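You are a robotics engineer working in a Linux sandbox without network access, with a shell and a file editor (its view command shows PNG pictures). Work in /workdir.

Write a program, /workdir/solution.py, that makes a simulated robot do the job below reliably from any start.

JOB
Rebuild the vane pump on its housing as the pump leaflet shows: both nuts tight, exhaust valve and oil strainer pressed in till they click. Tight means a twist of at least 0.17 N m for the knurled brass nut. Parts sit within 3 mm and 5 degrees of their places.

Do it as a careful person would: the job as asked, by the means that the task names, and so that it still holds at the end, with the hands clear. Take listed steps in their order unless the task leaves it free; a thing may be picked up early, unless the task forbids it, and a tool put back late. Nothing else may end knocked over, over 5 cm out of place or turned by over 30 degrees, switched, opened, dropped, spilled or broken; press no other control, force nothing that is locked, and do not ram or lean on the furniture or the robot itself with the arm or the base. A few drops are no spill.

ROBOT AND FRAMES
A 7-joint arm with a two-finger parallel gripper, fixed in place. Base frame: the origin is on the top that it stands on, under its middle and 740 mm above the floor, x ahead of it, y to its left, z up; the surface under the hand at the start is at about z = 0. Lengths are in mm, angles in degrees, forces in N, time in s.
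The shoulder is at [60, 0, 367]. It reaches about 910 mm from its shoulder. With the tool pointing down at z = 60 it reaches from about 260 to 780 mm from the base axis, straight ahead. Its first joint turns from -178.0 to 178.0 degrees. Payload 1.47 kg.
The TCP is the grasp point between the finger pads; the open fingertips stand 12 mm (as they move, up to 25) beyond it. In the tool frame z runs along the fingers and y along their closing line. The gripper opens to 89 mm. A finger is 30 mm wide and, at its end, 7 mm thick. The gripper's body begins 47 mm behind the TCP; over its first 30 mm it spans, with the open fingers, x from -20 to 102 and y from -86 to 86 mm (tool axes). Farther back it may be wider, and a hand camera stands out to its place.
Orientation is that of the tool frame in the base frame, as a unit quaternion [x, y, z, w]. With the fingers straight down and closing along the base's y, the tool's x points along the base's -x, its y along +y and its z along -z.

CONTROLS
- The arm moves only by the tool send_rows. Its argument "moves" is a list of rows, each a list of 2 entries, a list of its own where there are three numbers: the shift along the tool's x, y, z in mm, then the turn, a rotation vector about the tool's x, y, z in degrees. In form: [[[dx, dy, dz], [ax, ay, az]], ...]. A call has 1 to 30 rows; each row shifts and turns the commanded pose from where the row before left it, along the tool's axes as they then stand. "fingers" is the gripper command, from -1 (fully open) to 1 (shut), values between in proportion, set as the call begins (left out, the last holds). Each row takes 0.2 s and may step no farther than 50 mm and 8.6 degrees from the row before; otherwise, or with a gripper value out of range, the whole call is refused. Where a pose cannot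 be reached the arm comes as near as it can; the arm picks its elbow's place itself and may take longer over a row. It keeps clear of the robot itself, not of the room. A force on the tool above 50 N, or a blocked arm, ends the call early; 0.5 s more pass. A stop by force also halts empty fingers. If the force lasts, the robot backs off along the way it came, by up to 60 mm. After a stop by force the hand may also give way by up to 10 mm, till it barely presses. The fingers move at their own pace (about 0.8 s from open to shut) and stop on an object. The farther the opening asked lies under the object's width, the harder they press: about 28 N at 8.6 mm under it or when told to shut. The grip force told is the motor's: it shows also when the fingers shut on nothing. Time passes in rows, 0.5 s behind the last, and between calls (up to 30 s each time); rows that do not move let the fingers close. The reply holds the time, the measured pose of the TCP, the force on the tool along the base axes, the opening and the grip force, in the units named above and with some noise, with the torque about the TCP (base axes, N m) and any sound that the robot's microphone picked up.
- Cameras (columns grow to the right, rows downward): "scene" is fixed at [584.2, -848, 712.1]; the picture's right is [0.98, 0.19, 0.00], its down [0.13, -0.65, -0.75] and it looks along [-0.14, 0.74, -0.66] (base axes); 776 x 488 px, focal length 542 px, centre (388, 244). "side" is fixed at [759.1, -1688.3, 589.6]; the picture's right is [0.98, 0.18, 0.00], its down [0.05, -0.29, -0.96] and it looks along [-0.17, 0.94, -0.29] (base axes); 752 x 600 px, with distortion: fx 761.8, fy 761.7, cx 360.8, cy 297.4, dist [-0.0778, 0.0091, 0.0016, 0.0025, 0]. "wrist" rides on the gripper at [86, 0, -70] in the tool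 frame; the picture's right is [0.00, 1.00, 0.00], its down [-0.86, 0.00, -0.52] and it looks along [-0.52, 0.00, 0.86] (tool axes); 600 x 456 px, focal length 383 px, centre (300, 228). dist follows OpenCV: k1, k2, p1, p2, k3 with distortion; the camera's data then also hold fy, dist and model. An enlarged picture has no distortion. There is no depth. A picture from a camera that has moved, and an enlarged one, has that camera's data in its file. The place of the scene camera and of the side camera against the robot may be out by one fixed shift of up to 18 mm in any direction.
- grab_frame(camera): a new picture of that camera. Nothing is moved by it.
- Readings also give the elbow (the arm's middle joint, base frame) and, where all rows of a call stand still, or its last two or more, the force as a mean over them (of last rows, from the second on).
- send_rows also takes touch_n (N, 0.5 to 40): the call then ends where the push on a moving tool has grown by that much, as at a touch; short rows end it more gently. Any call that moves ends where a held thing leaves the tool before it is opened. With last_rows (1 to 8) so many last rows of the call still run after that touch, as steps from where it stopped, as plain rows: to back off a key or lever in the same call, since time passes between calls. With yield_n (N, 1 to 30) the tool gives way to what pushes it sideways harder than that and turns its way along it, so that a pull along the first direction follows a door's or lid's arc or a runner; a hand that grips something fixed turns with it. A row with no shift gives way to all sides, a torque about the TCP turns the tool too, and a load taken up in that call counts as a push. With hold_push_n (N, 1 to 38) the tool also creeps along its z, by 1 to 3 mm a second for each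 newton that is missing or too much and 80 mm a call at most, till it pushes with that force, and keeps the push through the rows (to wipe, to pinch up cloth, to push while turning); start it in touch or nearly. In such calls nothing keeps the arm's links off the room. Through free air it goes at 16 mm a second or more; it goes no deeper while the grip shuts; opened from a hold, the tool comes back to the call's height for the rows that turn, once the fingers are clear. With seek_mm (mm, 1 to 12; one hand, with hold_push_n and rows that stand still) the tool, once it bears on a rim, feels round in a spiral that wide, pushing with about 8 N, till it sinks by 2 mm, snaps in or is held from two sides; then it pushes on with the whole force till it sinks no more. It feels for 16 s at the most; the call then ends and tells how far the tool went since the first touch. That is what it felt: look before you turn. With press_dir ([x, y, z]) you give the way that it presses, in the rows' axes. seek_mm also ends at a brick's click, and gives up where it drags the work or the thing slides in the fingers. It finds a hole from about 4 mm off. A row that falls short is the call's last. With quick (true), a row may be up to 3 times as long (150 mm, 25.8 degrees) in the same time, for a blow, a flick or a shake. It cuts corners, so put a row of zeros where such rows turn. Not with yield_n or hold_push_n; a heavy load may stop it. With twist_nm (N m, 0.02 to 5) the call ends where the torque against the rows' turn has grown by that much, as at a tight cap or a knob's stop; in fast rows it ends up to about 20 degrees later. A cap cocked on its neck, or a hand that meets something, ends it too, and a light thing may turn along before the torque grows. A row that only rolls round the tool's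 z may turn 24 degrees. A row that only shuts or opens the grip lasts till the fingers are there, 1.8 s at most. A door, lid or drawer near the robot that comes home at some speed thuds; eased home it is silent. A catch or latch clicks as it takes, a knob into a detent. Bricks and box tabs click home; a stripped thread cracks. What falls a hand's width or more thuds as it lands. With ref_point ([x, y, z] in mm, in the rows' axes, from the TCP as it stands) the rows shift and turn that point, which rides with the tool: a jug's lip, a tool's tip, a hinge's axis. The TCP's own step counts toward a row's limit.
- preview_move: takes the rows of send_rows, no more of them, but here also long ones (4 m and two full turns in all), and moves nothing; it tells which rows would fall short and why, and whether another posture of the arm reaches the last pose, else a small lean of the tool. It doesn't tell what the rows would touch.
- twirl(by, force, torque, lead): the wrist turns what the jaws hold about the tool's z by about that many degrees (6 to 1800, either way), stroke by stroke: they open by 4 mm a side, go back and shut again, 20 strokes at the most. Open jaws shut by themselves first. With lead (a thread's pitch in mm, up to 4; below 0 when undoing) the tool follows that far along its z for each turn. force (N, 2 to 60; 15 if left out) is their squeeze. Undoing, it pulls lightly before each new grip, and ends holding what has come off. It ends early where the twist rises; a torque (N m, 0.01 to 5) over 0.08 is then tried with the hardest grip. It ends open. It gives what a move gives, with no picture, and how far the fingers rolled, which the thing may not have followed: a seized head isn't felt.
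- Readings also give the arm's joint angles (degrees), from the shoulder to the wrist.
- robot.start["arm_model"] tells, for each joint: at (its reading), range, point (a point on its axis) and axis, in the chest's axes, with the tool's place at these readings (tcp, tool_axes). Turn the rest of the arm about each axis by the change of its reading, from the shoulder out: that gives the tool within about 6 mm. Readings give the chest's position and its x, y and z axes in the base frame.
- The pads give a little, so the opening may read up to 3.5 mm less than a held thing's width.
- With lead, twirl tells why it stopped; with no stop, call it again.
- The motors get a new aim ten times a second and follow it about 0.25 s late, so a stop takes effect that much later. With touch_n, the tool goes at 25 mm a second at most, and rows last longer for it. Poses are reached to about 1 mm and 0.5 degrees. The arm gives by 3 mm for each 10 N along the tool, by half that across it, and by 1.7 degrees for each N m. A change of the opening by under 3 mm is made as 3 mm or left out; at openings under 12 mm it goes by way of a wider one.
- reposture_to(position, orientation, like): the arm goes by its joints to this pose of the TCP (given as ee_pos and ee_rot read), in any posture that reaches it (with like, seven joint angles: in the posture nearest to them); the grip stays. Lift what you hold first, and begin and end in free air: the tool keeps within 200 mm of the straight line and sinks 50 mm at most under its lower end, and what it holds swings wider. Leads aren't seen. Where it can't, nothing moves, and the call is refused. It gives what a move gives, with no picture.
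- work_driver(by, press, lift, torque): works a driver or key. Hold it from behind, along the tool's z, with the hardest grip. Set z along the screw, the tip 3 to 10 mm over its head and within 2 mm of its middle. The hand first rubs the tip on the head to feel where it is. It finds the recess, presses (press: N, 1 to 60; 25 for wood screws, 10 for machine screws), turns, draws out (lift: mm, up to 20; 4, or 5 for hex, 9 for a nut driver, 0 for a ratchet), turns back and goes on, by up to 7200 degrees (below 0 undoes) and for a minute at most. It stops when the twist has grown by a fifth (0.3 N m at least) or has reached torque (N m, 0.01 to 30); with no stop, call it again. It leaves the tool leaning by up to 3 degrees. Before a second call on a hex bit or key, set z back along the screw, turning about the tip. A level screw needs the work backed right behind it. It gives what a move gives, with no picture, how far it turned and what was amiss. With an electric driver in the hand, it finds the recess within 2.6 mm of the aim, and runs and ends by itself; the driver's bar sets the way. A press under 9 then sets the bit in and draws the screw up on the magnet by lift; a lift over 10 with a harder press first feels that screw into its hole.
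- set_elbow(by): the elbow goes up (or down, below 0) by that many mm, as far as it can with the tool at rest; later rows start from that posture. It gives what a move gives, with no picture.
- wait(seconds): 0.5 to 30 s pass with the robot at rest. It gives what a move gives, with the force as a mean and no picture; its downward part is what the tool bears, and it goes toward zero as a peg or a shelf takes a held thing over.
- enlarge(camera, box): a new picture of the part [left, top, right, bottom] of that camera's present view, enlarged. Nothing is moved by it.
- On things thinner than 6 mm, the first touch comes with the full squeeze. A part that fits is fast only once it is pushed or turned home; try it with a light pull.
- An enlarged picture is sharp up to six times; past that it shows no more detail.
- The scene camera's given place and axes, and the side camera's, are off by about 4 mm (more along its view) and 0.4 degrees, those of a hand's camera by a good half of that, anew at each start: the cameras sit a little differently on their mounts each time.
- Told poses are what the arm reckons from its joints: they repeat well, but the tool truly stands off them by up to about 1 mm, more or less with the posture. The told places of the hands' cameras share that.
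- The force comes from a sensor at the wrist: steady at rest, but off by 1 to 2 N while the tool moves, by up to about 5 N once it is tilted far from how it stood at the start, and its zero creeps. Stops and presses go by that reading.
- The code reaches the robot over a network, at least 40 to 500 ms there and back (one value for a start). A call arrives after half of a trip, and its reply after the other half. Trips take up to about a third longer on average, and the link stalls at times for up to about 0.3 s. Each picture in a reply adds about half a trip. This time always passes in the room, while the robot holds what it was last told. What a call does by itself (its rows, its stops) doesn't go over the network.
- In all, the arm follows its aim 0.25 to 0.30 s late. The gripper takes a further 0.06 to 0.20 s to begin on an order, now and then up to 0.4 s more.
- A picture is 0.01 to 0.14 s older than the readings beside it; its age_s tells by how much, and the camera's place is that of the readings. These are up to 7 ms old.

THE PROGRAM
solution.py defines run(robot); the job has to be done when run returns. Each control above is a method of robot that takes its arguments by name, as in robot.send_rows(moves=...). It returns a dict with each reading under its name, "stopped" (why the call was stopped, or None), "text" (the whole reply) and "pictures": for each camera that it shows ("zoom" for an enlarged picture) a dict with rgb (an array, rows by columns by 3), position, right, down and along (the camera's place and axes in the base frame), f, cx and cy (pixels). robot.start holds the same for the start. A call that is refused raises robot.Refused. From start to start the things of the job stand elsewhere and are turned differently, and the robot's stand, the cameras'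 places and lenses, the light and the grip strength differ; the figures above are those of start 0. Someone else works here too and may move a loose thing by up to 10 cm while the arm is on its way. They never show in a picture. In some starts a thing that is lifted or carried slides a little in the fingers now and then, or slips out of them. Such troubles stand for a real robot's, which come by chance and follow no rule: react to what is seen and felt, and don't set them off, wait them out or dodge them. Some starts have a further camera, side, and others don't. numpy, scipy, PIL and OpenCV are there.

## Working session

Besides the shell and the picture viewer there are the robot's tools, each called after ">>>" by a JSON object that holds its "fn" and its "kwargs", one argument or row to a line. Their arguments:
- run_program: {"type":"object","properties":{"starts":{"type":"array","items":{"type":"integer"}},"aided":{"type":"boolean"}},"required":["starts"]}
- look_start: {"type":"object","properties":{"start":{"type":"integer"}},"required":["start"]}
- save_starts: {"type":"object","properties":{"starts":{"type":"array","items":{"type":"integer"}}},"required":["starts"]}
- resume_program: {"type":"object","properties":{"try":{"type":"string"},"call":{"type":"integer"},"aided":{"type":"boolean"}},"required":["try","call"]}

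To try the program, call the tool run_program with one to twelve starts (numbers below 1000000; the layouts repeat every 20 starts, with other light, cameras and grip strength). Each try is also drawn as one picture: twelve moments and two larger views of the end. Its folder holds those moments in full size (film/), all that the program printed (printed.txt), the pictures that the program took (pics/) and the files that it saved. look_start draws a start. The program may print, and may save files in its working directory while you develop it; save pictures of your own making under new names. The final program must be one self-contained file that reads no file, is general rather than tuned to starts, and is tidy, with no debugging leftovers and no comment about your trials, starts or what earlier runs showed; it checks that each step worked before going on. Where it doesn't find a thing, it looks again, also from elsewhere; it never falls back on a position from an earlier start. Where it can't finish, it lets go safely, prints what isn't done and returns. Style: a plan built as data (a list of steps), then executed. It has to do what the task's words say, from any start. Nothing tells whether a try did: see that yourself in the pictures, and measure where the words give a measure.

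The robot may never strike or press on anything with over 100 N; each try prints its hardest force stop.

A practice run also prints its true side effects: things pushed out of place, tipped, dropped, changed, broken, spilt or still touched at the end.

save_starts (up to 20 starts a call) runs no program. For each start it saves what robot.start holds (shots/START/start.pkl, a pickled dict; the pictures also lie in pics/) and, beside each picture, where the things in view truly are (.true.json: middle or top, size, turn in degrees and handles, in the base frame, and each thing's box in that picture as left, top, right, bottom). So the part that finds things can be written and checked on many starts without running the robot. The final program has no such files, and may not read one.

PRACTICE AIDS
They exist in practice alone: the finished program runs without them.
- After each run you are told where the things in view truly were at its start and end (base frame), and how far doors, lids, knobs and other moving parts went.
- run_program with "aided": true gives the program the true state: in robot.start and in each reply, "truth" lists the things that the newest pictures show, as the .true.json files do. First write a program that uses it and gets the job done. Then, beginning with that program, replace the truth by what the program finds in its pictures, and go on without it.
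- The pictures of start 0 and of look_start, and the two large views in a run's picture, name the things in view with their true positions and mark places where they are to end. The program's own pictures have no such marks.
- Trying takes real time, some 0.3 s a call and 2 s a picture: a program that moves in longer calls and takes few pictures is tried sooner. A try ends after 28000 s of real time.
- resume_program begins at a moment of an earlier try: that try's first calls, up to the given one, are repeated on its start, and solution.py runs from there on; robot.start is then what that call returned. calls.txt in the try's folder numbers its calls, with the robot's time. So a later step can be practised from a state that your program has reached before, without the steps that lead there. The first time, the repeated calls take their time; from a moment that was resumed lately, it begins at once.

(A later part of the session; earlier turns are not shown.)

```bash
cd /workdir && cat src/e_vision.py
```

```text
# ---------------------------------------------------------------- pictures

def log_colour(rgb):
    """Logarithms of red / green, blue / green and green."""
    red, green, blue = np.moveaxis(np.log(rgb.astype(np.float32) + 6), -1, 0)
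    return np.dstack([red - green, blue - green, green])


class Camera:
    """What is learnt of a camera: the error of its told pose, and the bench's colour in it."""

    def __init__(self, picture):
        self.error = np.zeros(6)
        colours = log_colour(cv2.blur(picture["rgb"], (5, 5)))[::4, ::4].reshape(-1, 3)
        greenish = (colours[:, :2] < -0.1).all(1) & (colours[:, 0] < np.percentile(colours[:, 0], 8) + 0.08)
        self.bench = np.median(colours[greenish] if greenish.any() else colours, 0)[:2]


class View:
    """One picture. screens are the (solid, pose) pairs known to stand in its way."""

    def __init__(self, picture, camera):
        axes = np.column_stack([picture[key] for key in ("right", "down", "along")])
        self.told = pose(picture["position"], Rotation.from_matrix(axes).as_matrix())
        self.camera, self.screens = camera, []
        self.focal, self.centre = picture["f"], np.array([picture["cx"], picture["cy"]]) - 0.5
        self.rgb = np.ascontiguousarray(picture["rgb"])
        self.size = np.array(self.rgb.shape[1::-1])
        self.tone = cv2.GaussianBlur(np.sqrt(self.rgb.astype(np.float32) + 8), (0, 0), 0.8)
        self.grain = float(np.median(np.linalg.norm(self.tone[::3, 2:] - self.tone[::3, :-2], axis=2)))
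        self.colour = log_colour(cv2.GaussianBlur(self.rgb, (0, 0), 1.0))
        self.colour[..., :2] -= camera.bench
        self.fields = {}

    @property
    def frame(self):
        return self.told @ nudged(np.eye(4), self.camera.error)

    @property
    def tool(self):
        """The tool's pose, for a picture from the hand's camera."""
        return self.told @ inverse(CAMERA)

    @property
    def eye(self):
        return self.frame[:3, 3]

    def project(self, points):
        local = carry(inverse(self.frame), points)
        return local[..., :2] / local[..., 2:].clip(1e-3) * self.focal + self.centre

    def ground(self, pixels, height=0.0):
        """Where the rays of these pixels meet a level plane."""
        flat = (np.asarray(pixels, float) - self.centre) / self.focal
        rays = at_height(flat, 1.0) @ self.frame[:3, :3].T
        return self.eye + rays * (height - self.eye[2]) / rays[..., 2:].clip(None, -1e-3)

    def scale(self, point):
        """Pixels to the millimetre at a point."""
        return self.focal / max(carry(inverse(self.frame), point)[2], 1.0)

    def holds(self, pixels, border=3):
        return ((pixels >= border) & (pixels <= self.size - 1 - border)).all(-1)

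    def shows(self, points, border=3):
        seen = self.holds(self.project(points), border)
        for solid, frame in self.screens:
            back = inverse(frame)
            seen[seen] = ~solid.hides(carry(back, points[seen]), carry(back, self.eye))
        return seen

    def sample(self, image, points):
        cell = np.rint(self.project(points).clip(0, self.size - 1)).astype(int)
        return image[cell[..., 1], cell[..., 0]]

    def tinted(self, tint):
        tint = np.asarray(tint)
        return ((self.colour[..., :2] > tint[:, 0]) & (self.colour[..., :2] < tint[:, 1])).all(2)

    def field(self, shrink):
        """Edge directions as double-angle vectors of length up to 1, in a picture shrunk that many times."""
        if shrink not in self.fields:
            tone = cv2.resize(self.tone, None, fx=1 / shrink, fy=1 / shrink, interpolation=cv2.INTER_AREA)
            gx, gy = cv2.Sobel(tone, -1, 1, 0) / 4, cv2.Sobel(tone, -1, 0, 1) / 4
            xx, yy, xy = (gx * gx).sum(2), (gy * gy).sum(2), (gx * gy).sum(2)
            field = np.dstack([xx - yy, 2 * xy]) / (xx + yy + max(0.7, 4 * self.grain) ** 2)[..., None]
            self.fields[shrink] = cv2.GaussianBlur(field, (0, 0), 0.7)
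        return self.fields[shrink]

    def outline(self, shape, frame, exact=True):
        """The shape's edges that can be seen: their points, pixels and normals in the picture."""
        eye = carry(inverse(frame), self.eye)
        local, tangents = shape.edges(eye)
        points = carry(frame, local)
        if exact:
            seen = self.shows(points)
            seen[seen] = ~shape.hides(local[seen], eye)
            points, tangents = points[seen], tangents[seen]
        pixels = self.project(points)
        along = unit(self.project(points + 0.1 * tangents @ frame[:3, :3].T) - pixels)
        return points, pixels, along[:, ::-1] * (1, -1)

    def edge_offsets(self, pixels, normals, reach):
        """Distance along each normal to the likeliest edge within reach, and that edge's weight."""
        steps = np.arange(-int(reach) - 2, int(reach) + 3.0)
        across = pixels[:, None] + steps[:, None] * normals[:, None]
        profile = 0
        for side in (-2, -1, 0, 1, 2):
            at = np.float32(across + side * (normals[:, ::-1] * (-1, 1))[:, None])
            profile = profile + cv2.remap(self.tone, at, None, cv2.INTER_LINEAR, borderMode=cv2.BORDER_REPLICATE) / 5
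        slope = np.linalg.norm(profile[:, 2:] - profile[:, :-2], axis=2)
        before, here, after, steps = slope[:, :-2], slope[:, 1:-1], slope[:, 2:], steps[2:-2]
        peaks = here * ((here >= before) & (here >= after) & (here > max(0.25, 2.0 * self.grain)))
        best = np.arange(len(pixels)), (np.sqrt(peaks) * np.exp(-(steps / reach) ** 2)).argmax(1)
        fine = 0.5 * (before[best] - after[best]) / (before[best] - 2 * here[best] + after[best] - 1e-6)
        return steps[best[1]] + fine.clip(-0.5, 0.5), np.minimum(peaks[best] / 1.2, 1.0)


# ---------------------------------------------------------------- fitting shapes to pictures

def edge_equations(view, shape, frame, reach):
    """Linear equations, in pixels, for a change of the shape's pose (6) and of the camera's error (6)."""
    points, pixels, normals = view.outline(shape, frame)
    if len(points) == 0:
        return np.zeros((0, 12)), np.zeros(0), np.zeros(0)
    offsets, weights = view.edge_offsets(pixels, normals, reach)
    local = carry(inverse(view.frame), points)
    pull = np.column_stack([normals, -(normals * local[:, :2]).sum(1) / local[:, 2]]) * view.focal / local[:, 2:]
    push = pull @ view.frame[:3, :3].T
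    return np.hstack([push, np.radians(np.cross(points - frame[:3, 3], push)),
                      -pull, -np.radians(np.cross(local, pull))]), offsets, weights


def fit(views, shape, frame, slack, reach=2.0, camera_slack=None):
    """Moves a shape's pose till its edges lie on those of the pictures.

    slack says how far the pose may be out: six sizes (shift, turn) in base axes, or a matrix
    with such a change in each column. With camera_slack, the camera's error is fitted too.
    """
    slack = np.diag(slack) if np.ndim(slack) == 1 else slack
    basis = np.zeros((12, 12))
    basis[:6, :6] = slack
    if camera_slack is not None:
        basis[6:, 6:] = np.diag(camera_slack)
    total = np.zeros(12)
    span = np.clip(reach * views[0].scale(frame[:3, 3]), 3, 45)
    for pixels in np.append(np.geomspace(span, 2.5, 3 + int(np.log2(span))), 2.5):
        parts = [edge_equations(view, shape, frame, pixels) for view in views]
        rows, offsets, weights = (np.concatenate(column) for column in zip(*parts))
        rows, step = rows @ basis, np.zeros(12)
        for width in np.geomspace(pixels / 2, max(0.6, pixels / 8), 5):
            trust = weights / (1 + ((offsets - rows @ step) / width) ** 2) / (1 + width) ** 2
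            step = np.linalg.solve(rows.T * trust @ rows + np.eye(12), rows.T * trust @ offsets - total)
        total += step
        frame = nudged(frame, (basis @ step)[:6])
        views[0].camera.error += (basis @ step)[6:]
    return frame


def agreement(view, shape, frame, fewest=20):
    """The share of a shape's visible edges that the picture has in the same place."""
    points, pixels, normals = view.outline(shape, frame)
    if len(points) == 0:
        return 0.0
    near = max(1.0, 0.25 * view.scale(frame[:3, 3]))
    offsets, weights = view.edge_offsets(pixels, normals, 2 * near + 1)
    return float(((abs(offsets) < near) * np.minimum(3 * weights, 1)).sum() / max(len(points), fewest))


def best_matches(view, shape, frames, span, count=3):
    """Slides each pose level by up to span; gives the best matches that are turned differently."""
    middle = carry(frames[0], shape.middle)
    scale = view.scale(middle)
    shrink = max(1, int(round(scale * (0.9 if shape.radius > 25 else 0.55))))
    field = view.field(shrink)
    steps = np.arange(-int(span * scale / shrink) - 1, int(span * scale / shrink) + 2)
    shifts = np.stack(np.meshgrid(steps, steps), -1).reshape(-1, 2)
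    flat = isinstance(shape.solids[0], Prism)
    found = []
    for frame in frames:
        _, pixels, normals = view.outline(shape, frame, exact=not flat)
        if len(pixels) < 12:
            continue
        thin = len(pixels) // 110 + 1
        pixels, (nx, ny) = pixels[::thin], normals[::thin].T
        cells = np.rint((pixels + 0.5) / shrink - 0.5).astype(int) + shifts[:, None]
        cells = cells.clip(0, np.array(field.shape[1::-1]) - 1)
        scores = (field[cells[..., 1], cells[..., 0]] * np.stack([nx * nx - ny * ny, 2 * nx * ny], 1)).sum(2).mean(1)
        middle = carry(frame, shape.middle)
        moved = view.ground(view.project(middle) + shrink * shifts[scores.argmax()], middle[2])
        found.append((scores.max(), shifted(frame, moved - middle)))
    best = []
    for _, frame in sorted(found, key=lambda match: -match[0]):
        if len(best) < count and all(np.linalg.norm(change_between(other, frame)[3:]) > 30 for other in best):
            best.append(frame)
    return best


def circle_centres(view, radii, height, count=6):
    """The likeliest centres of level, concentric circles with these radii."""
    cell = 1.0 if max(radii) > 20 else 0.6
    corners = view.ground(np.array([(0, 0), (1, 0), (0, 1), (1, 1)]) * view.size, height)[:, :2]
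    middle = view.ground(view.size / 2, height)[:2]
    low, high = np.maximum(corners.min(0), middle - 300), np.minimum(corners.max(0), middle + 300)
    plane = at_height(grid(low, high, cell), height)
    pixels = np.float32(view.project(plane))
    blur = max(0.1, 0.4 * cell * view.scale(np.append(middle, height)))
    tone = cv2.remap(cv2.GaussianBlur(view.tone, (0, 0), blur), pixels, None, cv2.INTER_LINEAR)
    gx, gy = cv2.Sobel(tone, -1, 1, 0) / 4, cv2.Sobel(tone, -1, 0, 1) / 4
    xx, yy, xy = (gx * gx).sum(2), (gy * gy).sum(2), (gx * gy).sum(2)
    weight = np.float32(cv2.erode(np.uint8(view.holds(pixels)), np.ones((3, 3))) / (xx + yy + 0.6))
    steps = np.arange(-int(max(radii) / cell) - 3, int(max(radii) / cell) + 4)
    offset = steps + 1j * steps[:, None]
    kernel = sum(np.exp(-0.5 * (abs(offset) - r / cell) ** 2) / np.sqrt(r) for r in radii)
    kernel = kernel / kernel.sum() * np.exp(2j * np.angle(offset))
    response = (cv2.filter2D((xx - yy) * weight, -1, kernel.real, borderType=cv2.BORDER_CONSTANT)
                + cv2.filter2D(2 * xy * weight, -1, kernel.imag, borderType=cv2.BORDER_CONSTANT))
    peaks = (response == ndimage.maximum_filter(response, int(max(radii) / cell))) & (response > 0.2)
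    return plane[peaks][np.argsort(-response[peaks])[:count]]


def blob_centres(view, tint, radius, count=6):
    """The centres of patches of a colour, of about the size of a part with that radius."""
    scale = view.scale(view.ground(view.size / 2))
    mask = cv2.morphologyEx(np.uint8(view.tinted(tint)), cv2.MORPH_OPEN, np.ones((int(scale) * 2 + 1,) * 2))
    _, _, stats, centres = cv2.connectedComponentsWithStats(mask)
    found = []
    for stat, centre in zip(stats[1:], centres[1:]):
        point = view.ground(centre, radius / 2)
        area = stat[cv2.CC_STAT_AREA] / (radius * view.scale(point)) ** 2
        if 0.15 < area < 6:
            found.append((abs(np.log(area / 1.7)), point))
    return [point for _, point in sorted(found, key=lambda blob: blob[0])[:count]]


def colour_share(view, kind, frame):
    """How much of a part, if it lay in this pose, has its colour in the picture."""
    shape = kind.shape
    points = carry(frame, shape.middle + 0.86 * (shape.skin[::3] - shape.middle))
    points = points[view.shows(points) & (points[:, 2] >= np.percentile(points[:, 2], 70) - 3)]
    colours = view.sample(view.colour, points)[:, :2]
    return ((colours > kind.tint[:, 0]) & (colours < kind.tint[:, 1])).all(1).sum() / max(len(points), 1)


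def match_region(view, mask, inside, outside, around, span):
    """The level pose near a point that best puts the inside points on a mask and the others off it."""
    mask = cv2.GaussianBlur(np.float32(mask), (0, 0), 1.5)
    points = np.vstack([inside, outside])
    signs = np.concatenate([np.full(len(inside), 1 / len(inside)), np.full(len(outside), -1 / len(outside))])
    best = (-1.0, np.array([*around[:2], 0.0]), 0.0)
    for reach, step, yaws in ((span, 12, np.arange(0, 360, 6)), (15, 3, np.arange(-6, 6.1, 1))):
        places = best[1] + at_height(grid((-reach, -reach), (reach, reach), step).reshape(-1, 2), 0.0)
        for yaw in best[2] + yaws:
            scores = view.sample(mask, places[:, None] + points @ turn(EZ * yaw).T) @ signs
            if scores.max() > best[0]:
                best = (scores.max(), places[scores.argmax()], yaw)
    return pose(best[1], yaw=best[2]), best[0]


WOOD = [(0.27, 0.62), (-0.5, -0.04)]
PAPER = [(0.1, 0.33), (0.03, 0.36)]
BENCH = [(-0.12, 0.075), (-0.13, 0.09)]


def find_tray(view, around, span):
    inside = np.vstack([rectangle(122, 46, step=30), rectangle(90, 15, step=40)])
    return match_region(view, view.tinted(WOOD), at_height(inside, 12), at_height(rectangle(140, 66, step=30), 6),
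                        around, span)


def find_base(view, around, span):
    """The housing's wooden base, but for half a turn."""
    outside = np.vstack([at_height(rectangle(86, 69, step=30), 4), at_height(rectangle(22, 22, step=12), 34)])
    return match_region(view, view.tinted(WOOD), at_height(rectangle(68, 50, step=18), 8), outside, around, span)


def leaflet_outline(margin, step):
    slope = np.linalg.norm(LEAFLET_SLOPE)
    flat = rectangle(LEAFLET_WIDTH / 2 + margin, slope / 2 + margin, (0, slope / 2), step)
    return flat[:, :1] * EX + flat[:, 1:] * unit(LEAFLET_SLOPE)


def find_leaflet(view, around, span):
    bright = view.colour[..., 2] > np.median(view.colour[view.tinted(BENCH), 2]) + 0.25
    return match_region(view, view.tinted(PAPER) & bright, leaflet_outline(-9, 35), leaflet_outline(12, 35),
                        around, span)
```

```bash
cd /workdir && cat src/g_world.py src/h_grasp.py
```

```text
# ---------------------------------------------------------------- finding the parts

BELIEVABLE = 0.55


class Missing(Exception):
    """A part is nowhere on the bench."""


class Part:
    def __init__(self, kind, frame, quality=1.0):
        self.kind, self.frame, self.quality = kind, frame, quality

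    @property
    def middle(self):
        return carry(self.frame, self.kind.shape.middle)

    @property
    def skin(self):
        return carry(self.frame, self.kind.shape.skin)

    @property
    def floor(self):
        return self.skin[:, 2].min()

    def lies_like(self, other, tolerance=3.0):
        if other.kind is not self.kind or np.linalg.norm(other.middle - self.middle) > tolerance:
            return False
        if self.kind.round:
            return angle_between(self.frame[:3, 2], other.frame[:3, 2]) < 15
        return any(np.linalg.norm(change_between(self.frame @ twin, other.frame)[3:]) < 15 for twin in self.kind.twins)


def best_of(parts):
    return max(parts, key=lambda part: part.quality, default=None)


class Bench:
    """What is known to stand on the bench."""
    CELL = 6.0

    def __init__(self, shoulder):
        self.stand = stand_points(shoulder)
        self.pump = self.tray = self.leaflet = None
        self.loose, self.fitted = [], []
        self.cells = at_height(grid(shoulder[:2] - 900, shoulder[:2] + 900, self.CELL), 0.0)

    def leaflet_points(self):
        across = np.linspace(-LEAFLET_WIDTH / 2, LEAFLET_WIDTH / 2, 36)[:, None, None] * EX
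        face = across + np.linspace(0, 1, 26)[:, None] * LEAFLET_SLOPE
        foot = at_height(rectangle(LEAFLET_WIDTH / 2, LEAFLET_FOOT / 2, (0, LEAFLET_FOOT / 2), 6.0), 0.0)
        return carry(self.leaflet, np.vstack([face.reshape(-1, 3), leaflet_outline(0, 6.0), foot]))

    def obstacles(self, but=None):
        groups = [(self.stand, 8), (carry(self.pump, HOUSING.skin), 0), (carry(self.pump, SHAFT.skin), 0)]
        groups += [(part.skin, 0) for part in self.loose + self.fitted if part is not but]
        if self.tray is not None:
            groups.append((carry(self.tray, TRAY.skin), 0))
        if self.leaflet is not None:
            groups.append((self.leaflet_points(), 8))
        return Obstacles(groups)

    def assembly(self):
        """The pump as far as it is built: base, studs, shaft and the uppermost layer."""
        body, base, *posts = HOUSING.solids
        layers = [part for part in self.fitted if part.kind.flat]
        top = max((part.skin[:, 2].max() for part in layers if part.kind in lookalikes(PLATE)), default=body.high)
        uppermost = [Placed(solid, inverse(self.pump) @ part.frame) for part in self.fitted
                     if part.skin[:, 2].max() > top - 2 and (part.kind.flat or part.kind.round) for solid in part.kind.shape.solids]
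        if top > body.high:
            body = Prism([eared_outline()], body.low, top - 1)
            body.sharp_edges = join_edges([])
        return Shape(body, base, *posts, *uppermost)

    def floor_at(self, points):
        """Height of the bench, the tray, the housing's base or the pump under each point."""
        floors = np.zeros(np.shape(points)[:-1])
        slabs = [(BASE, self.pump), (TRAY.solids[0], self.tray), (HOUSING.solids[0], self.pump)]
        slabs += [(part.kind.shape.solids[0], part.frame) for part in self.fitted if part.kind.flat]
        for slab, frame in slabs:
            local = carry(inverse(frame), points)
            over = slab.inside(at_height(local[..., :2], slab.high - 1))
            floors = np.maximum(floors, over * (slab.high + frame[2, 3]))
        return floors

    def cells_in(self, view, border=3):
        seen = view.holds(view.project(self.cells), border)
        seen[seen] = view.shows(self.cells[seen])
        return seen

    def bare_cells(self, view):
        """The cells in which a view shows the bare bench."""
        bare = self.cells_in(view)
        bare[bare] = view.sample(cv2.medianBlur(np.uint8(view.tinted(BENCH)), 3), self.cells[bare])
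        return bare

    def distances(self, point):
        return np.linalg.norm(self.cells[..., :2] - point[:2], axis=2)

    def add(self, part):
        """Notes a loose part, unless a fitted one or one that was seen better is in its place."""
        def overlaps(other):
            return np.linalg.norm(other.middle - part.middle) < 0.9 * min(other.kind.shape.radius, part.kind.shape.radius)
        rivals = [other for other in self.loose if overlaps(other)]
        if not any(map(overlaps, self.fitted)) and all(other.quality < part.quality for other in rivals):
            self.loose = [other for other in self.loose if other not in rivals] + [part]


def likeness(view, kind, frame):
    """How well a picture bears out a part in this pose, from 0 to 1."""
    shown = view.holds(view.project(carry(frame, kind.shape.skin[::5]))).mean()
    return (agreement(view, kind.shape, frame) * min(1.0, 0.4 + 1.5 * colour_share(view, kind, frame))
            * min(1.0, shown + 0.25 * kind.flat) ** 2)


def settle(views, kind, frame, reach=2.0):
    """Fits a part that lies still near a pose."""
    view, doubt = views[0], 0.0
    if kind.flat:
        free = fit(views, kind.shape, frame, (5, 5, 8, 0, 0, 4), reach)
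        top, rise = carry(free, kind.face), free[2, 3] - frame[2, 3]
        frame, doubt = shifted(free, view.ground(view.project(top), top[2] - rise) - top), (rise / 14) ** 2
    frame = fit(views, kind.shape, frame, (3, 3, 0.05, 0, 0, 6), reach)
    return Part(kind, frame, np.mean([likeness(view, kind, frame) for view in views]) - doubt)


def spot(view, kind, bench, anyhow=False):
    """Parts of a kind that a view may show; with anyhow, also those that have fallen and lie oddly."""
    marks = []
    if kind.circles:
        centres = circle_centres(view, kind.circles, kind.face[2] + kind.perch * (1 - anyhow / 2))
        marks += [(centre, kind.face, [0]) for centre in centres]
    if anyhow or not kind.circles:
        rests = range(bool(kind.circles), len(kind.rests))
        marks += [(centre, kind.shape.middle, rests) for centre in blob_centres(view, kind.tint, kind.shape.radius)]
    for centre, mark, rests in marks:
        floors = set(bench.floor_at(centre + at_height(rectangle(8, 8, step=20), 0.0)).round())
        if kind.perch:
            perched = kind.flat or TRAY_TOP in floors
            floors = ({kind.perch} if perched else set()) | (floors if anyhow else set())
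        for floor, rest in product(floors, rests):
            frames = [kind.resting(rest, centre, floor, yaw) for yaw in kind.yaws(rest)]
            frames = [shifted(frame, view.ground(view.project(centre), carry(frame, mark)[2]) - carry(frame, mark))
                      for frame in frames]
            if mark is kind.face and colour_share(view, kind, frames[0]) < 0.2:
                continue
            for frame in best_matches(view, kind.shape, frames, 2 if mark is kind.face else 8, 1 if kind.flat else 3):
                yield settle([view], kind, frame)


def sift(view, parts):
    """The believable ones of these parts; of those that overlap in the view, the best."""
    kept = []
    for part in sorted(parts, key=lambda part: -part.quality - 0.2 * part.kind.flat):
        taken = [view.project(np.vstack([other.skin, other.middle])) for other in kept]
        gaps = [np.linalg.norm(pixels - view.project(part.middle), axis=1).min() for pixels in taken]
        if part.quality > BELIEVABLE and min(gaps, default=np.inf) > 5 * view.scale(part.middle):
            kept.append(part)
    return kept


class Eyes:
    """Takes pictures, and moves the hand's camera to where it can."""

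    def __init__(self, robot, arm, bench):
        self.robot, self.arm, self.bench = robot, arm, bench
        self.wrist, self.scene = (Camera(robot.start["pictures"][name]) for name in ("wrist", "scene"))

    def overview(self):
        return View(self.robot.grab_frame(camera="scene")["pictures"]["scene"], self.scene)

    def snap(self, point, radius):
        """An enlarged picture from the hand's camera of all within radius of a point."""
        lens = self.robot.start["pictures"]["wrist"]
        size = np.array(lens["rgb"].shape[1::-1])
        local = carry(inverse(self.arm.tool @ CAMERA), point)
        centre = local[:2] / local[2] * lens["f"] + (lens["cx"], lens["cy"])
        half = size / 2 * np.clip(radius / local[2] * lens["f"] / (size[1] / 2), 1 / 6, 1)
        centre = centre.clip(half, size - half)
        box = np.rint([*(centre - half), *(centre + half)]).astype(int).tolist()
        picture = self.robot.enlarge(camera="wrist", box=box)["pictures"]["zoom"]
        view = View(picture, self.wrist)
        view.screens.append((Hand(self.arm.opening), view.tool))
        self.arm.agree_with(view.tool)
        return view

    def viewpoints(self, point, distance, side=None, slant=28.0):
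        """Tool poses that show a point from a distance, best first; side is the bearing to look along."""
        kinematics, options = self.arm.kinematics, []
        for way in range(0, 360, 20):
            for angle in (8, 18, 28, 38, 48, 58):
                frame = tool_pose((0, 0, 0), way + 180, np.cross(-EZ, at_height(polar(angle - 19, way), 0.0)))
                eye = point - distance * np.array([*polar(np.sin(np.radians(angle)), way), -np.cos(np.radians(angle))])
                frame = shifted(frame, eye - (frame @ CAMERA)[:3, 3])
                roll = wrap(kinematics.azimuth(frame) - way - 180)
                astray = max(0.0, np.linalg.norm((frame - self.bench.pump)[:2, 3]) - 300)
                cost = 4 * abs(angle - slant) + astray
                cost += 0.3 * abs(roll - self.arm.joints[6]) if side is None else 3 * abs(wrap(way - side))
                if abs(roll) < 160 and astray < 200 and kinematics.within_reach(frame):
                    options.append((cost, frame))
        return [frame for _, frame in sorted(options, key=lambda option: option[0])]

    def look(self, point, radius, distance, side=None, slant=28.0):
        obstacles, hand = self.bench.obstacles(), Hand(self.arm.opening)
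        roomy = (frame for frame in self.viewpoints(point, distance, side, slant) if obstacles.hand_room(hand, frame) > 20)
        for frame in islice(roomy, 12):
            try:
                self.arm.travel(frame, obstacles)
            except NoWay:
                continue
            return self.snap(point, radius)
        raise NoWay("there is no place to look from")


class Finder:
    """Looks for the things of the job and keeps the bench's lists up to date."""

    def __init__(self, eyes, kinds):
        self.eyes, self.arm, self.bench, self.kinds = eyes, eyes.arm, eyes.bench, kinds
        self.promise = None

    def find_fixtures(self):
        """Finds housing, tray and leaflet, and where on the bench parts may lie."""
        bench, view = self.bench, self.eyes.overview()
        base, score = find_base(view, view.ground(view.size / 2), 500)
        bench.pump = base
        bench.tray, tray_score = find_tray(view, base[:3, 3], 400)
        bench.leaflet, leaflet_score = find_leaflet(view, base[:3, 3], 420)
        note('fixtures', score, tray_score, leaflet_score)
        if min(score, tray_score, leaflet_score) < 0.35:
            raise Trouble("housing, tray and leaflet are not all to be seen")
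        self.measure_housing()
        error = (carry(bench.pump, (*BASE.loops[0].mean(0), 0)) - base[:3, 3]) * (1, 1, 0)
        bench.tray, bench.leaflet = shifted(bench.tray, error), shifted(bench.leaflet, error)
        self.eyes.scene.error[:3] += error @ view.told[:3, :3]
        bare = ndimage.binary_opening(bench.bare_cells(view), iterations=2)
        patches, _ = ndimage.label(bare)
        corners = cv2.convexHull(np.argwhere(patches == np.bincount(patches[bare]).argmax())[:, ::-1].astype(np.int32))
        top = cv2.fillConvexPoly(np.zeros(bare.shape, np.uint8), corners, 1)
        x, y, _ = np.moveaxis(carry(inverse(bench.leaflet), bench.cells), -1, 0)
        reach = bench.distances(self.arm.kinematics.shoulder)
        free = (reach > 115) & (reach < 860) & ~((abs(x) < LEAFLET_WIDTH / 2) & (y > 0))
        self.promise = top * free * np.where(ndimage.binary_erosion(bare, iterations=3), 0.15, 1.0)

    def measure_housing(self):
        """Fits the housing from four sides, which also tells how the hand's camera sits on its mount."""
        bench, eyes = self.bench, self.eyes
        views = [eyes.look(carry(bench.pump, EZ * 40), 120, 380)]
        frames = [bench.pump @ pose(yaw=yaw + half) for yaw in range(-9, 10, 3) for half in (0, 180)]
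        frames = [fit(views, HOUSING, frame, (5, 5, 5, 0, 0, 3), 4) for frame in best_matches(views[0], HOUSING, frames, 40)]
        bench.pump = max(frames, key=lambda frame: agreement(views[0], HOUSING, frame))
        if agreement(views[0], HOUSING, bench.pump) < 0.5:
            raise Trouble("the housing is not where it seemed to be")
        sides = self.arm.kinematics.azimuth(bench.pump) + 180 + np.copysign(1, self.arm.joints[6]) * np.array([-140, -50, 50, 140])
        for side, distance, slant in zip(sides, (210, 260, 210, 260), (18, 38, 38, 18)):
            views.insert(0, eyes.look(carry(bench.pump, EZ * 55), 70, distance, side, slant))
        for reach in (12, 3):
            bench.pump = fit(views, HOUSING, bench.pump, (5, 5, 3, 0, 0, 2), reach, (3, 3, 4, 0.4, 0.4, 0.4))
        note('housing', eyes.wrist.error, bench.pump[:3, 3], turn_vector(bench.pump), np.array([agreement(w, HOUSING, bench.pump) for w in views]))
        if np.median([agreement(view, HOUSING, bench.pump) for view in views]) < 0.5:
            raise Trouble("the views of the housing do not agree")
        note('shaft', max(range(-90, 90, 5), key=lambda y: sum(agreement(view, SHAFT, bench.pump @ pose(yaw=y)) for view in views[:4])))

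    def note_parts(self, view, kinds, anyhow=False):
        parts = [part for kind in kinds for part in spot(view, kind, self.bench, anyhow)]
        for part in sift(view, parts):
            if not part.kind.flat or np.linalg.norm((part.frame - self.bench.pump)[:2, 3]) > 45:
                self.bench.add(part)
                note('  saw', part.kind.name, part.middle, part.kind.rest_of(part.frame)[0], part.quality)

    def sweep(self, centre, distance=450.0, slant=28.0):
        """Views that between them cover the bench, beginning round a point."""
        bench = self.bench
        wanted = self.promise * np.exp(-bench.distances(centre) / 130)
        for _ in range(45):
            if not wanted.any():
                return
            point = bench.cells.reshape(-1, 3)[ndimage.gaussian_filter(wanted, 0.15 * distance / bench.CELL).argmax()]
            nearest = bench.cells[wanted > 0][bench.distances(point)[wanted > 0].argmin()]
            wanted[bench.distances(nearest) < 35] = 0
            try:
                view = self.eyes.look(point, 0.38 * distance, distance, slant=slant)
            except NoWay:
                wanted[bench.distances(point) < 80] = 0
                continue
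            wanted[bench.cells_in(view, 42)] = 0
            yield view

    def survey(self):
        """Looks over the bench till every part of the job has been seen."""
        for view in islice(self.sweep(self.bench.pump[:3, 3]), 16):
            self.note_parts(view, dict.fromkeys(self.kinds))
            if not Counter(self.kinds) - Counter(part.kind for part in self.bench.loose if part.quality > 0.7):
                return

    def look_again(self, kind, point):
        """Takes a close look for a part near a point."""
        radius = kind.shape.radius + 35
        self.note_parts(self.eyes.look(point, radius, 200 + 1.5 * radius), lookalikes(kind), anyhow=True)

    def known(self, kind, least=0.0):
        return best_of(part for part in self.bench.loose if part.kind is kind and part.quality > least)

    def find(self, kind, near):
        """A loose part of this kind; if none is known, searches outward from a point, from two heights."""
        for distance, slant in ((400, 28), (330, 8)):
            if not self.known(kind):
                for view in self.sweep(near, distance, slant):
                    self.note_parts(view, lookalikes(kind), anyhow=True)
                    if self.known(kind, 0.7):
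                        break
        if not self.known(kind):
            raise Missing(f"no {kind.name} is to be seen")
        return self.known(kind)


# ---------------------------------------------------------------- choosing a grasp

HOVER = 45.0
TIP_CLEARANCE = 1.0


@dataclass
class Grasp:
    """hold is the part's pose in the tool frame; goal is its pose when it is let go."""
    grip: Grip
    hold: np.ndarray
    goal: np.ndarray

    @property
    def opening(self):
        return min(FULL_OPENING, max(12.5, self.grip.width + 2 * self.grip.gap))

    def tool_for(self, frame):
        return frame @ inverse(self.hold)


class Planner:
    """Finds the ways in which a part can be taken from where it lies and let go at one of some goals."""
    TILTS = range(-64, 65, 8)

    def __init__(self, kinematics, bench, part):
        self.kinematics, self.part = kinematics, part
        self.obstacles = bench.obstacles(but=part)
        self.floor = min(part.floor, bench.floor_at(part.middle))
        self.rooms = {}

    def strain(self, tool):
        """How awkward a tool pose is for the arm."""
        if tool[2, 2] > -0.39 or abs(tool[2, 1]) > 0.1 or not self.kinematics.within_reach(tool):
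            return np.inf
        lean, heading = split(tool)
        roll = abs(wrap(self.kinematics.azimuth(tool) - heading))
        return np.linalg.norm(lean) + 0.03 * roll + 0.5 * max(0.0, roll - 140)

    def directions(self, grip):
        """The turns of the tool, in the part's frame, that give a grip, with their strain at the pick."""
        frame = self.part.frame
        for (rank, way), sign in product(enumerate(grip.ways or level_ways(range(0, 180, 15))), (1, -1)):
            closing = frame[:3, :3] @ way * sign
            for tilt in self.TILTS if abs(closing[2]) < 0.1 else ():
                along = turn(closing * tilt) @ unit(closing * closing[2] - EZ)
                rotation = np.column_stack([np.cross(closing, along), closing, along])
                strain = self.strain(pose(carry(frame, grip.point), rotation))
                if np.isfinite(strain):
                    yield frame[:3, :3].T @ rotation, strain + 0.3 * rank * bool(grip.ways)

    def options(self, grips, goals, floor):
        """All grasps in which the fingertips stay above the floors at both ends, with their costs."""
        for grip in grips:
            for (rotation, strain), goal in product(self.directions(grip), goals):
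                cost = strain + 1.5 * self.strain(goal @ pose(grip.point, rotation))
                for offset in grip.offsets if np.isfinite(cost) else ():
                    depth = grip.depth
                    for frame, level in ((self.part.frame, self.floor), (goal, floor)):
                        across, _, along = frame[2, :3] @ rotation
                        corner = carry(frame, grip.point)[2] - offset * across - FINGER_HALF_WIDTH * abs(across)
                        depth = min(depth, (corner - level - TIP_CLEARANCE) / -along)
                    if depth >= grip.least:
                        hold = pose((offset, 0, tip_length(grip.width) - depth)) @ inverse(pose(grip.point, rotation))
                        yield cost + max(offset / 2, -2 * offset) + 25 * (1 - depth / grip.depth), Grasp(grip, hold, goal)

    def room(self, grasp, frame, rise):
        """The room that the hand has at a pose of the part and on the way up from it; below 0 if the arm can't."""
        tool = grasp.tool_for(frame)
        key = (*tool[:3, 3].round(), *tool[:3, :2].round(2).flat, grasp.opening)
        if key not in self.rooms:
            room = min(self.obstacles.hand_room(Hand(width), shifted(tool, EZ * height))
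                       for width in (grasp.grip.width, grasp.opening) for height in (0, 12, 30))
            for end in (tool, shifted(tool, EZ * rise)):
                if room > 0:
                    joints = self.kinematics.natural(end)
                    if not self.kinematics.allows(joints, 5) or self.obstacles.link_room(self.kinematics.link_points(joints)) < 0:
                        room = -1.0
            self.rooms[key] = room
        return self.rooms[key]

    def grasps(self, grips, goals, floor, rise=HOVER):
        """Workable grasps, best first. rise is the length of the way down to the goals."""
        found = []
        for cost, grasp in sorted(self.options(grips, goals, floor), key=lambda option: option[0])[:4000]:
            if len(found) >= 12 and (cost > min(total for total, _ in found) or len(found) >= 60):
                break
            if Hand(grasp.grip.width).distance(carry(grasp.hold, self.part.kind.shape.skin[::3])).min() < -0.3:
                continue
            pick = self.room(grasp, self.part.frame, HOVER)
            place = self.room(grasp, grasp.goal, rise) if pick > 0.7 else -1.0
            if place > 0.7:
                found.append((cost + 20 / pick + 20 / place, grasp))
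        note('grasps', len(found), len(self.rooms), [round(c) for c, _ in found[:6]])
        return [grasp for _, grasp in sorted(found, key=lambda option: option[0])]

    def staging_grasps(self, places):
        """Grasps that bring the part to one of these places on the bench, as near upright as can be."""
        kind = self.part.kind
        for rest, place in product(range(kind.rest_of(self.part.frame)[0] + 1), places):
            goals = [kind.resting(rest, place, 0.0, yaw) @ twin for yaw in range(0, 360, 20) for twin in kind.twins]
            grasps = self.grasps(kind.grips, goals, 0.0)
            if grasps:
                return grasps
        return []
```

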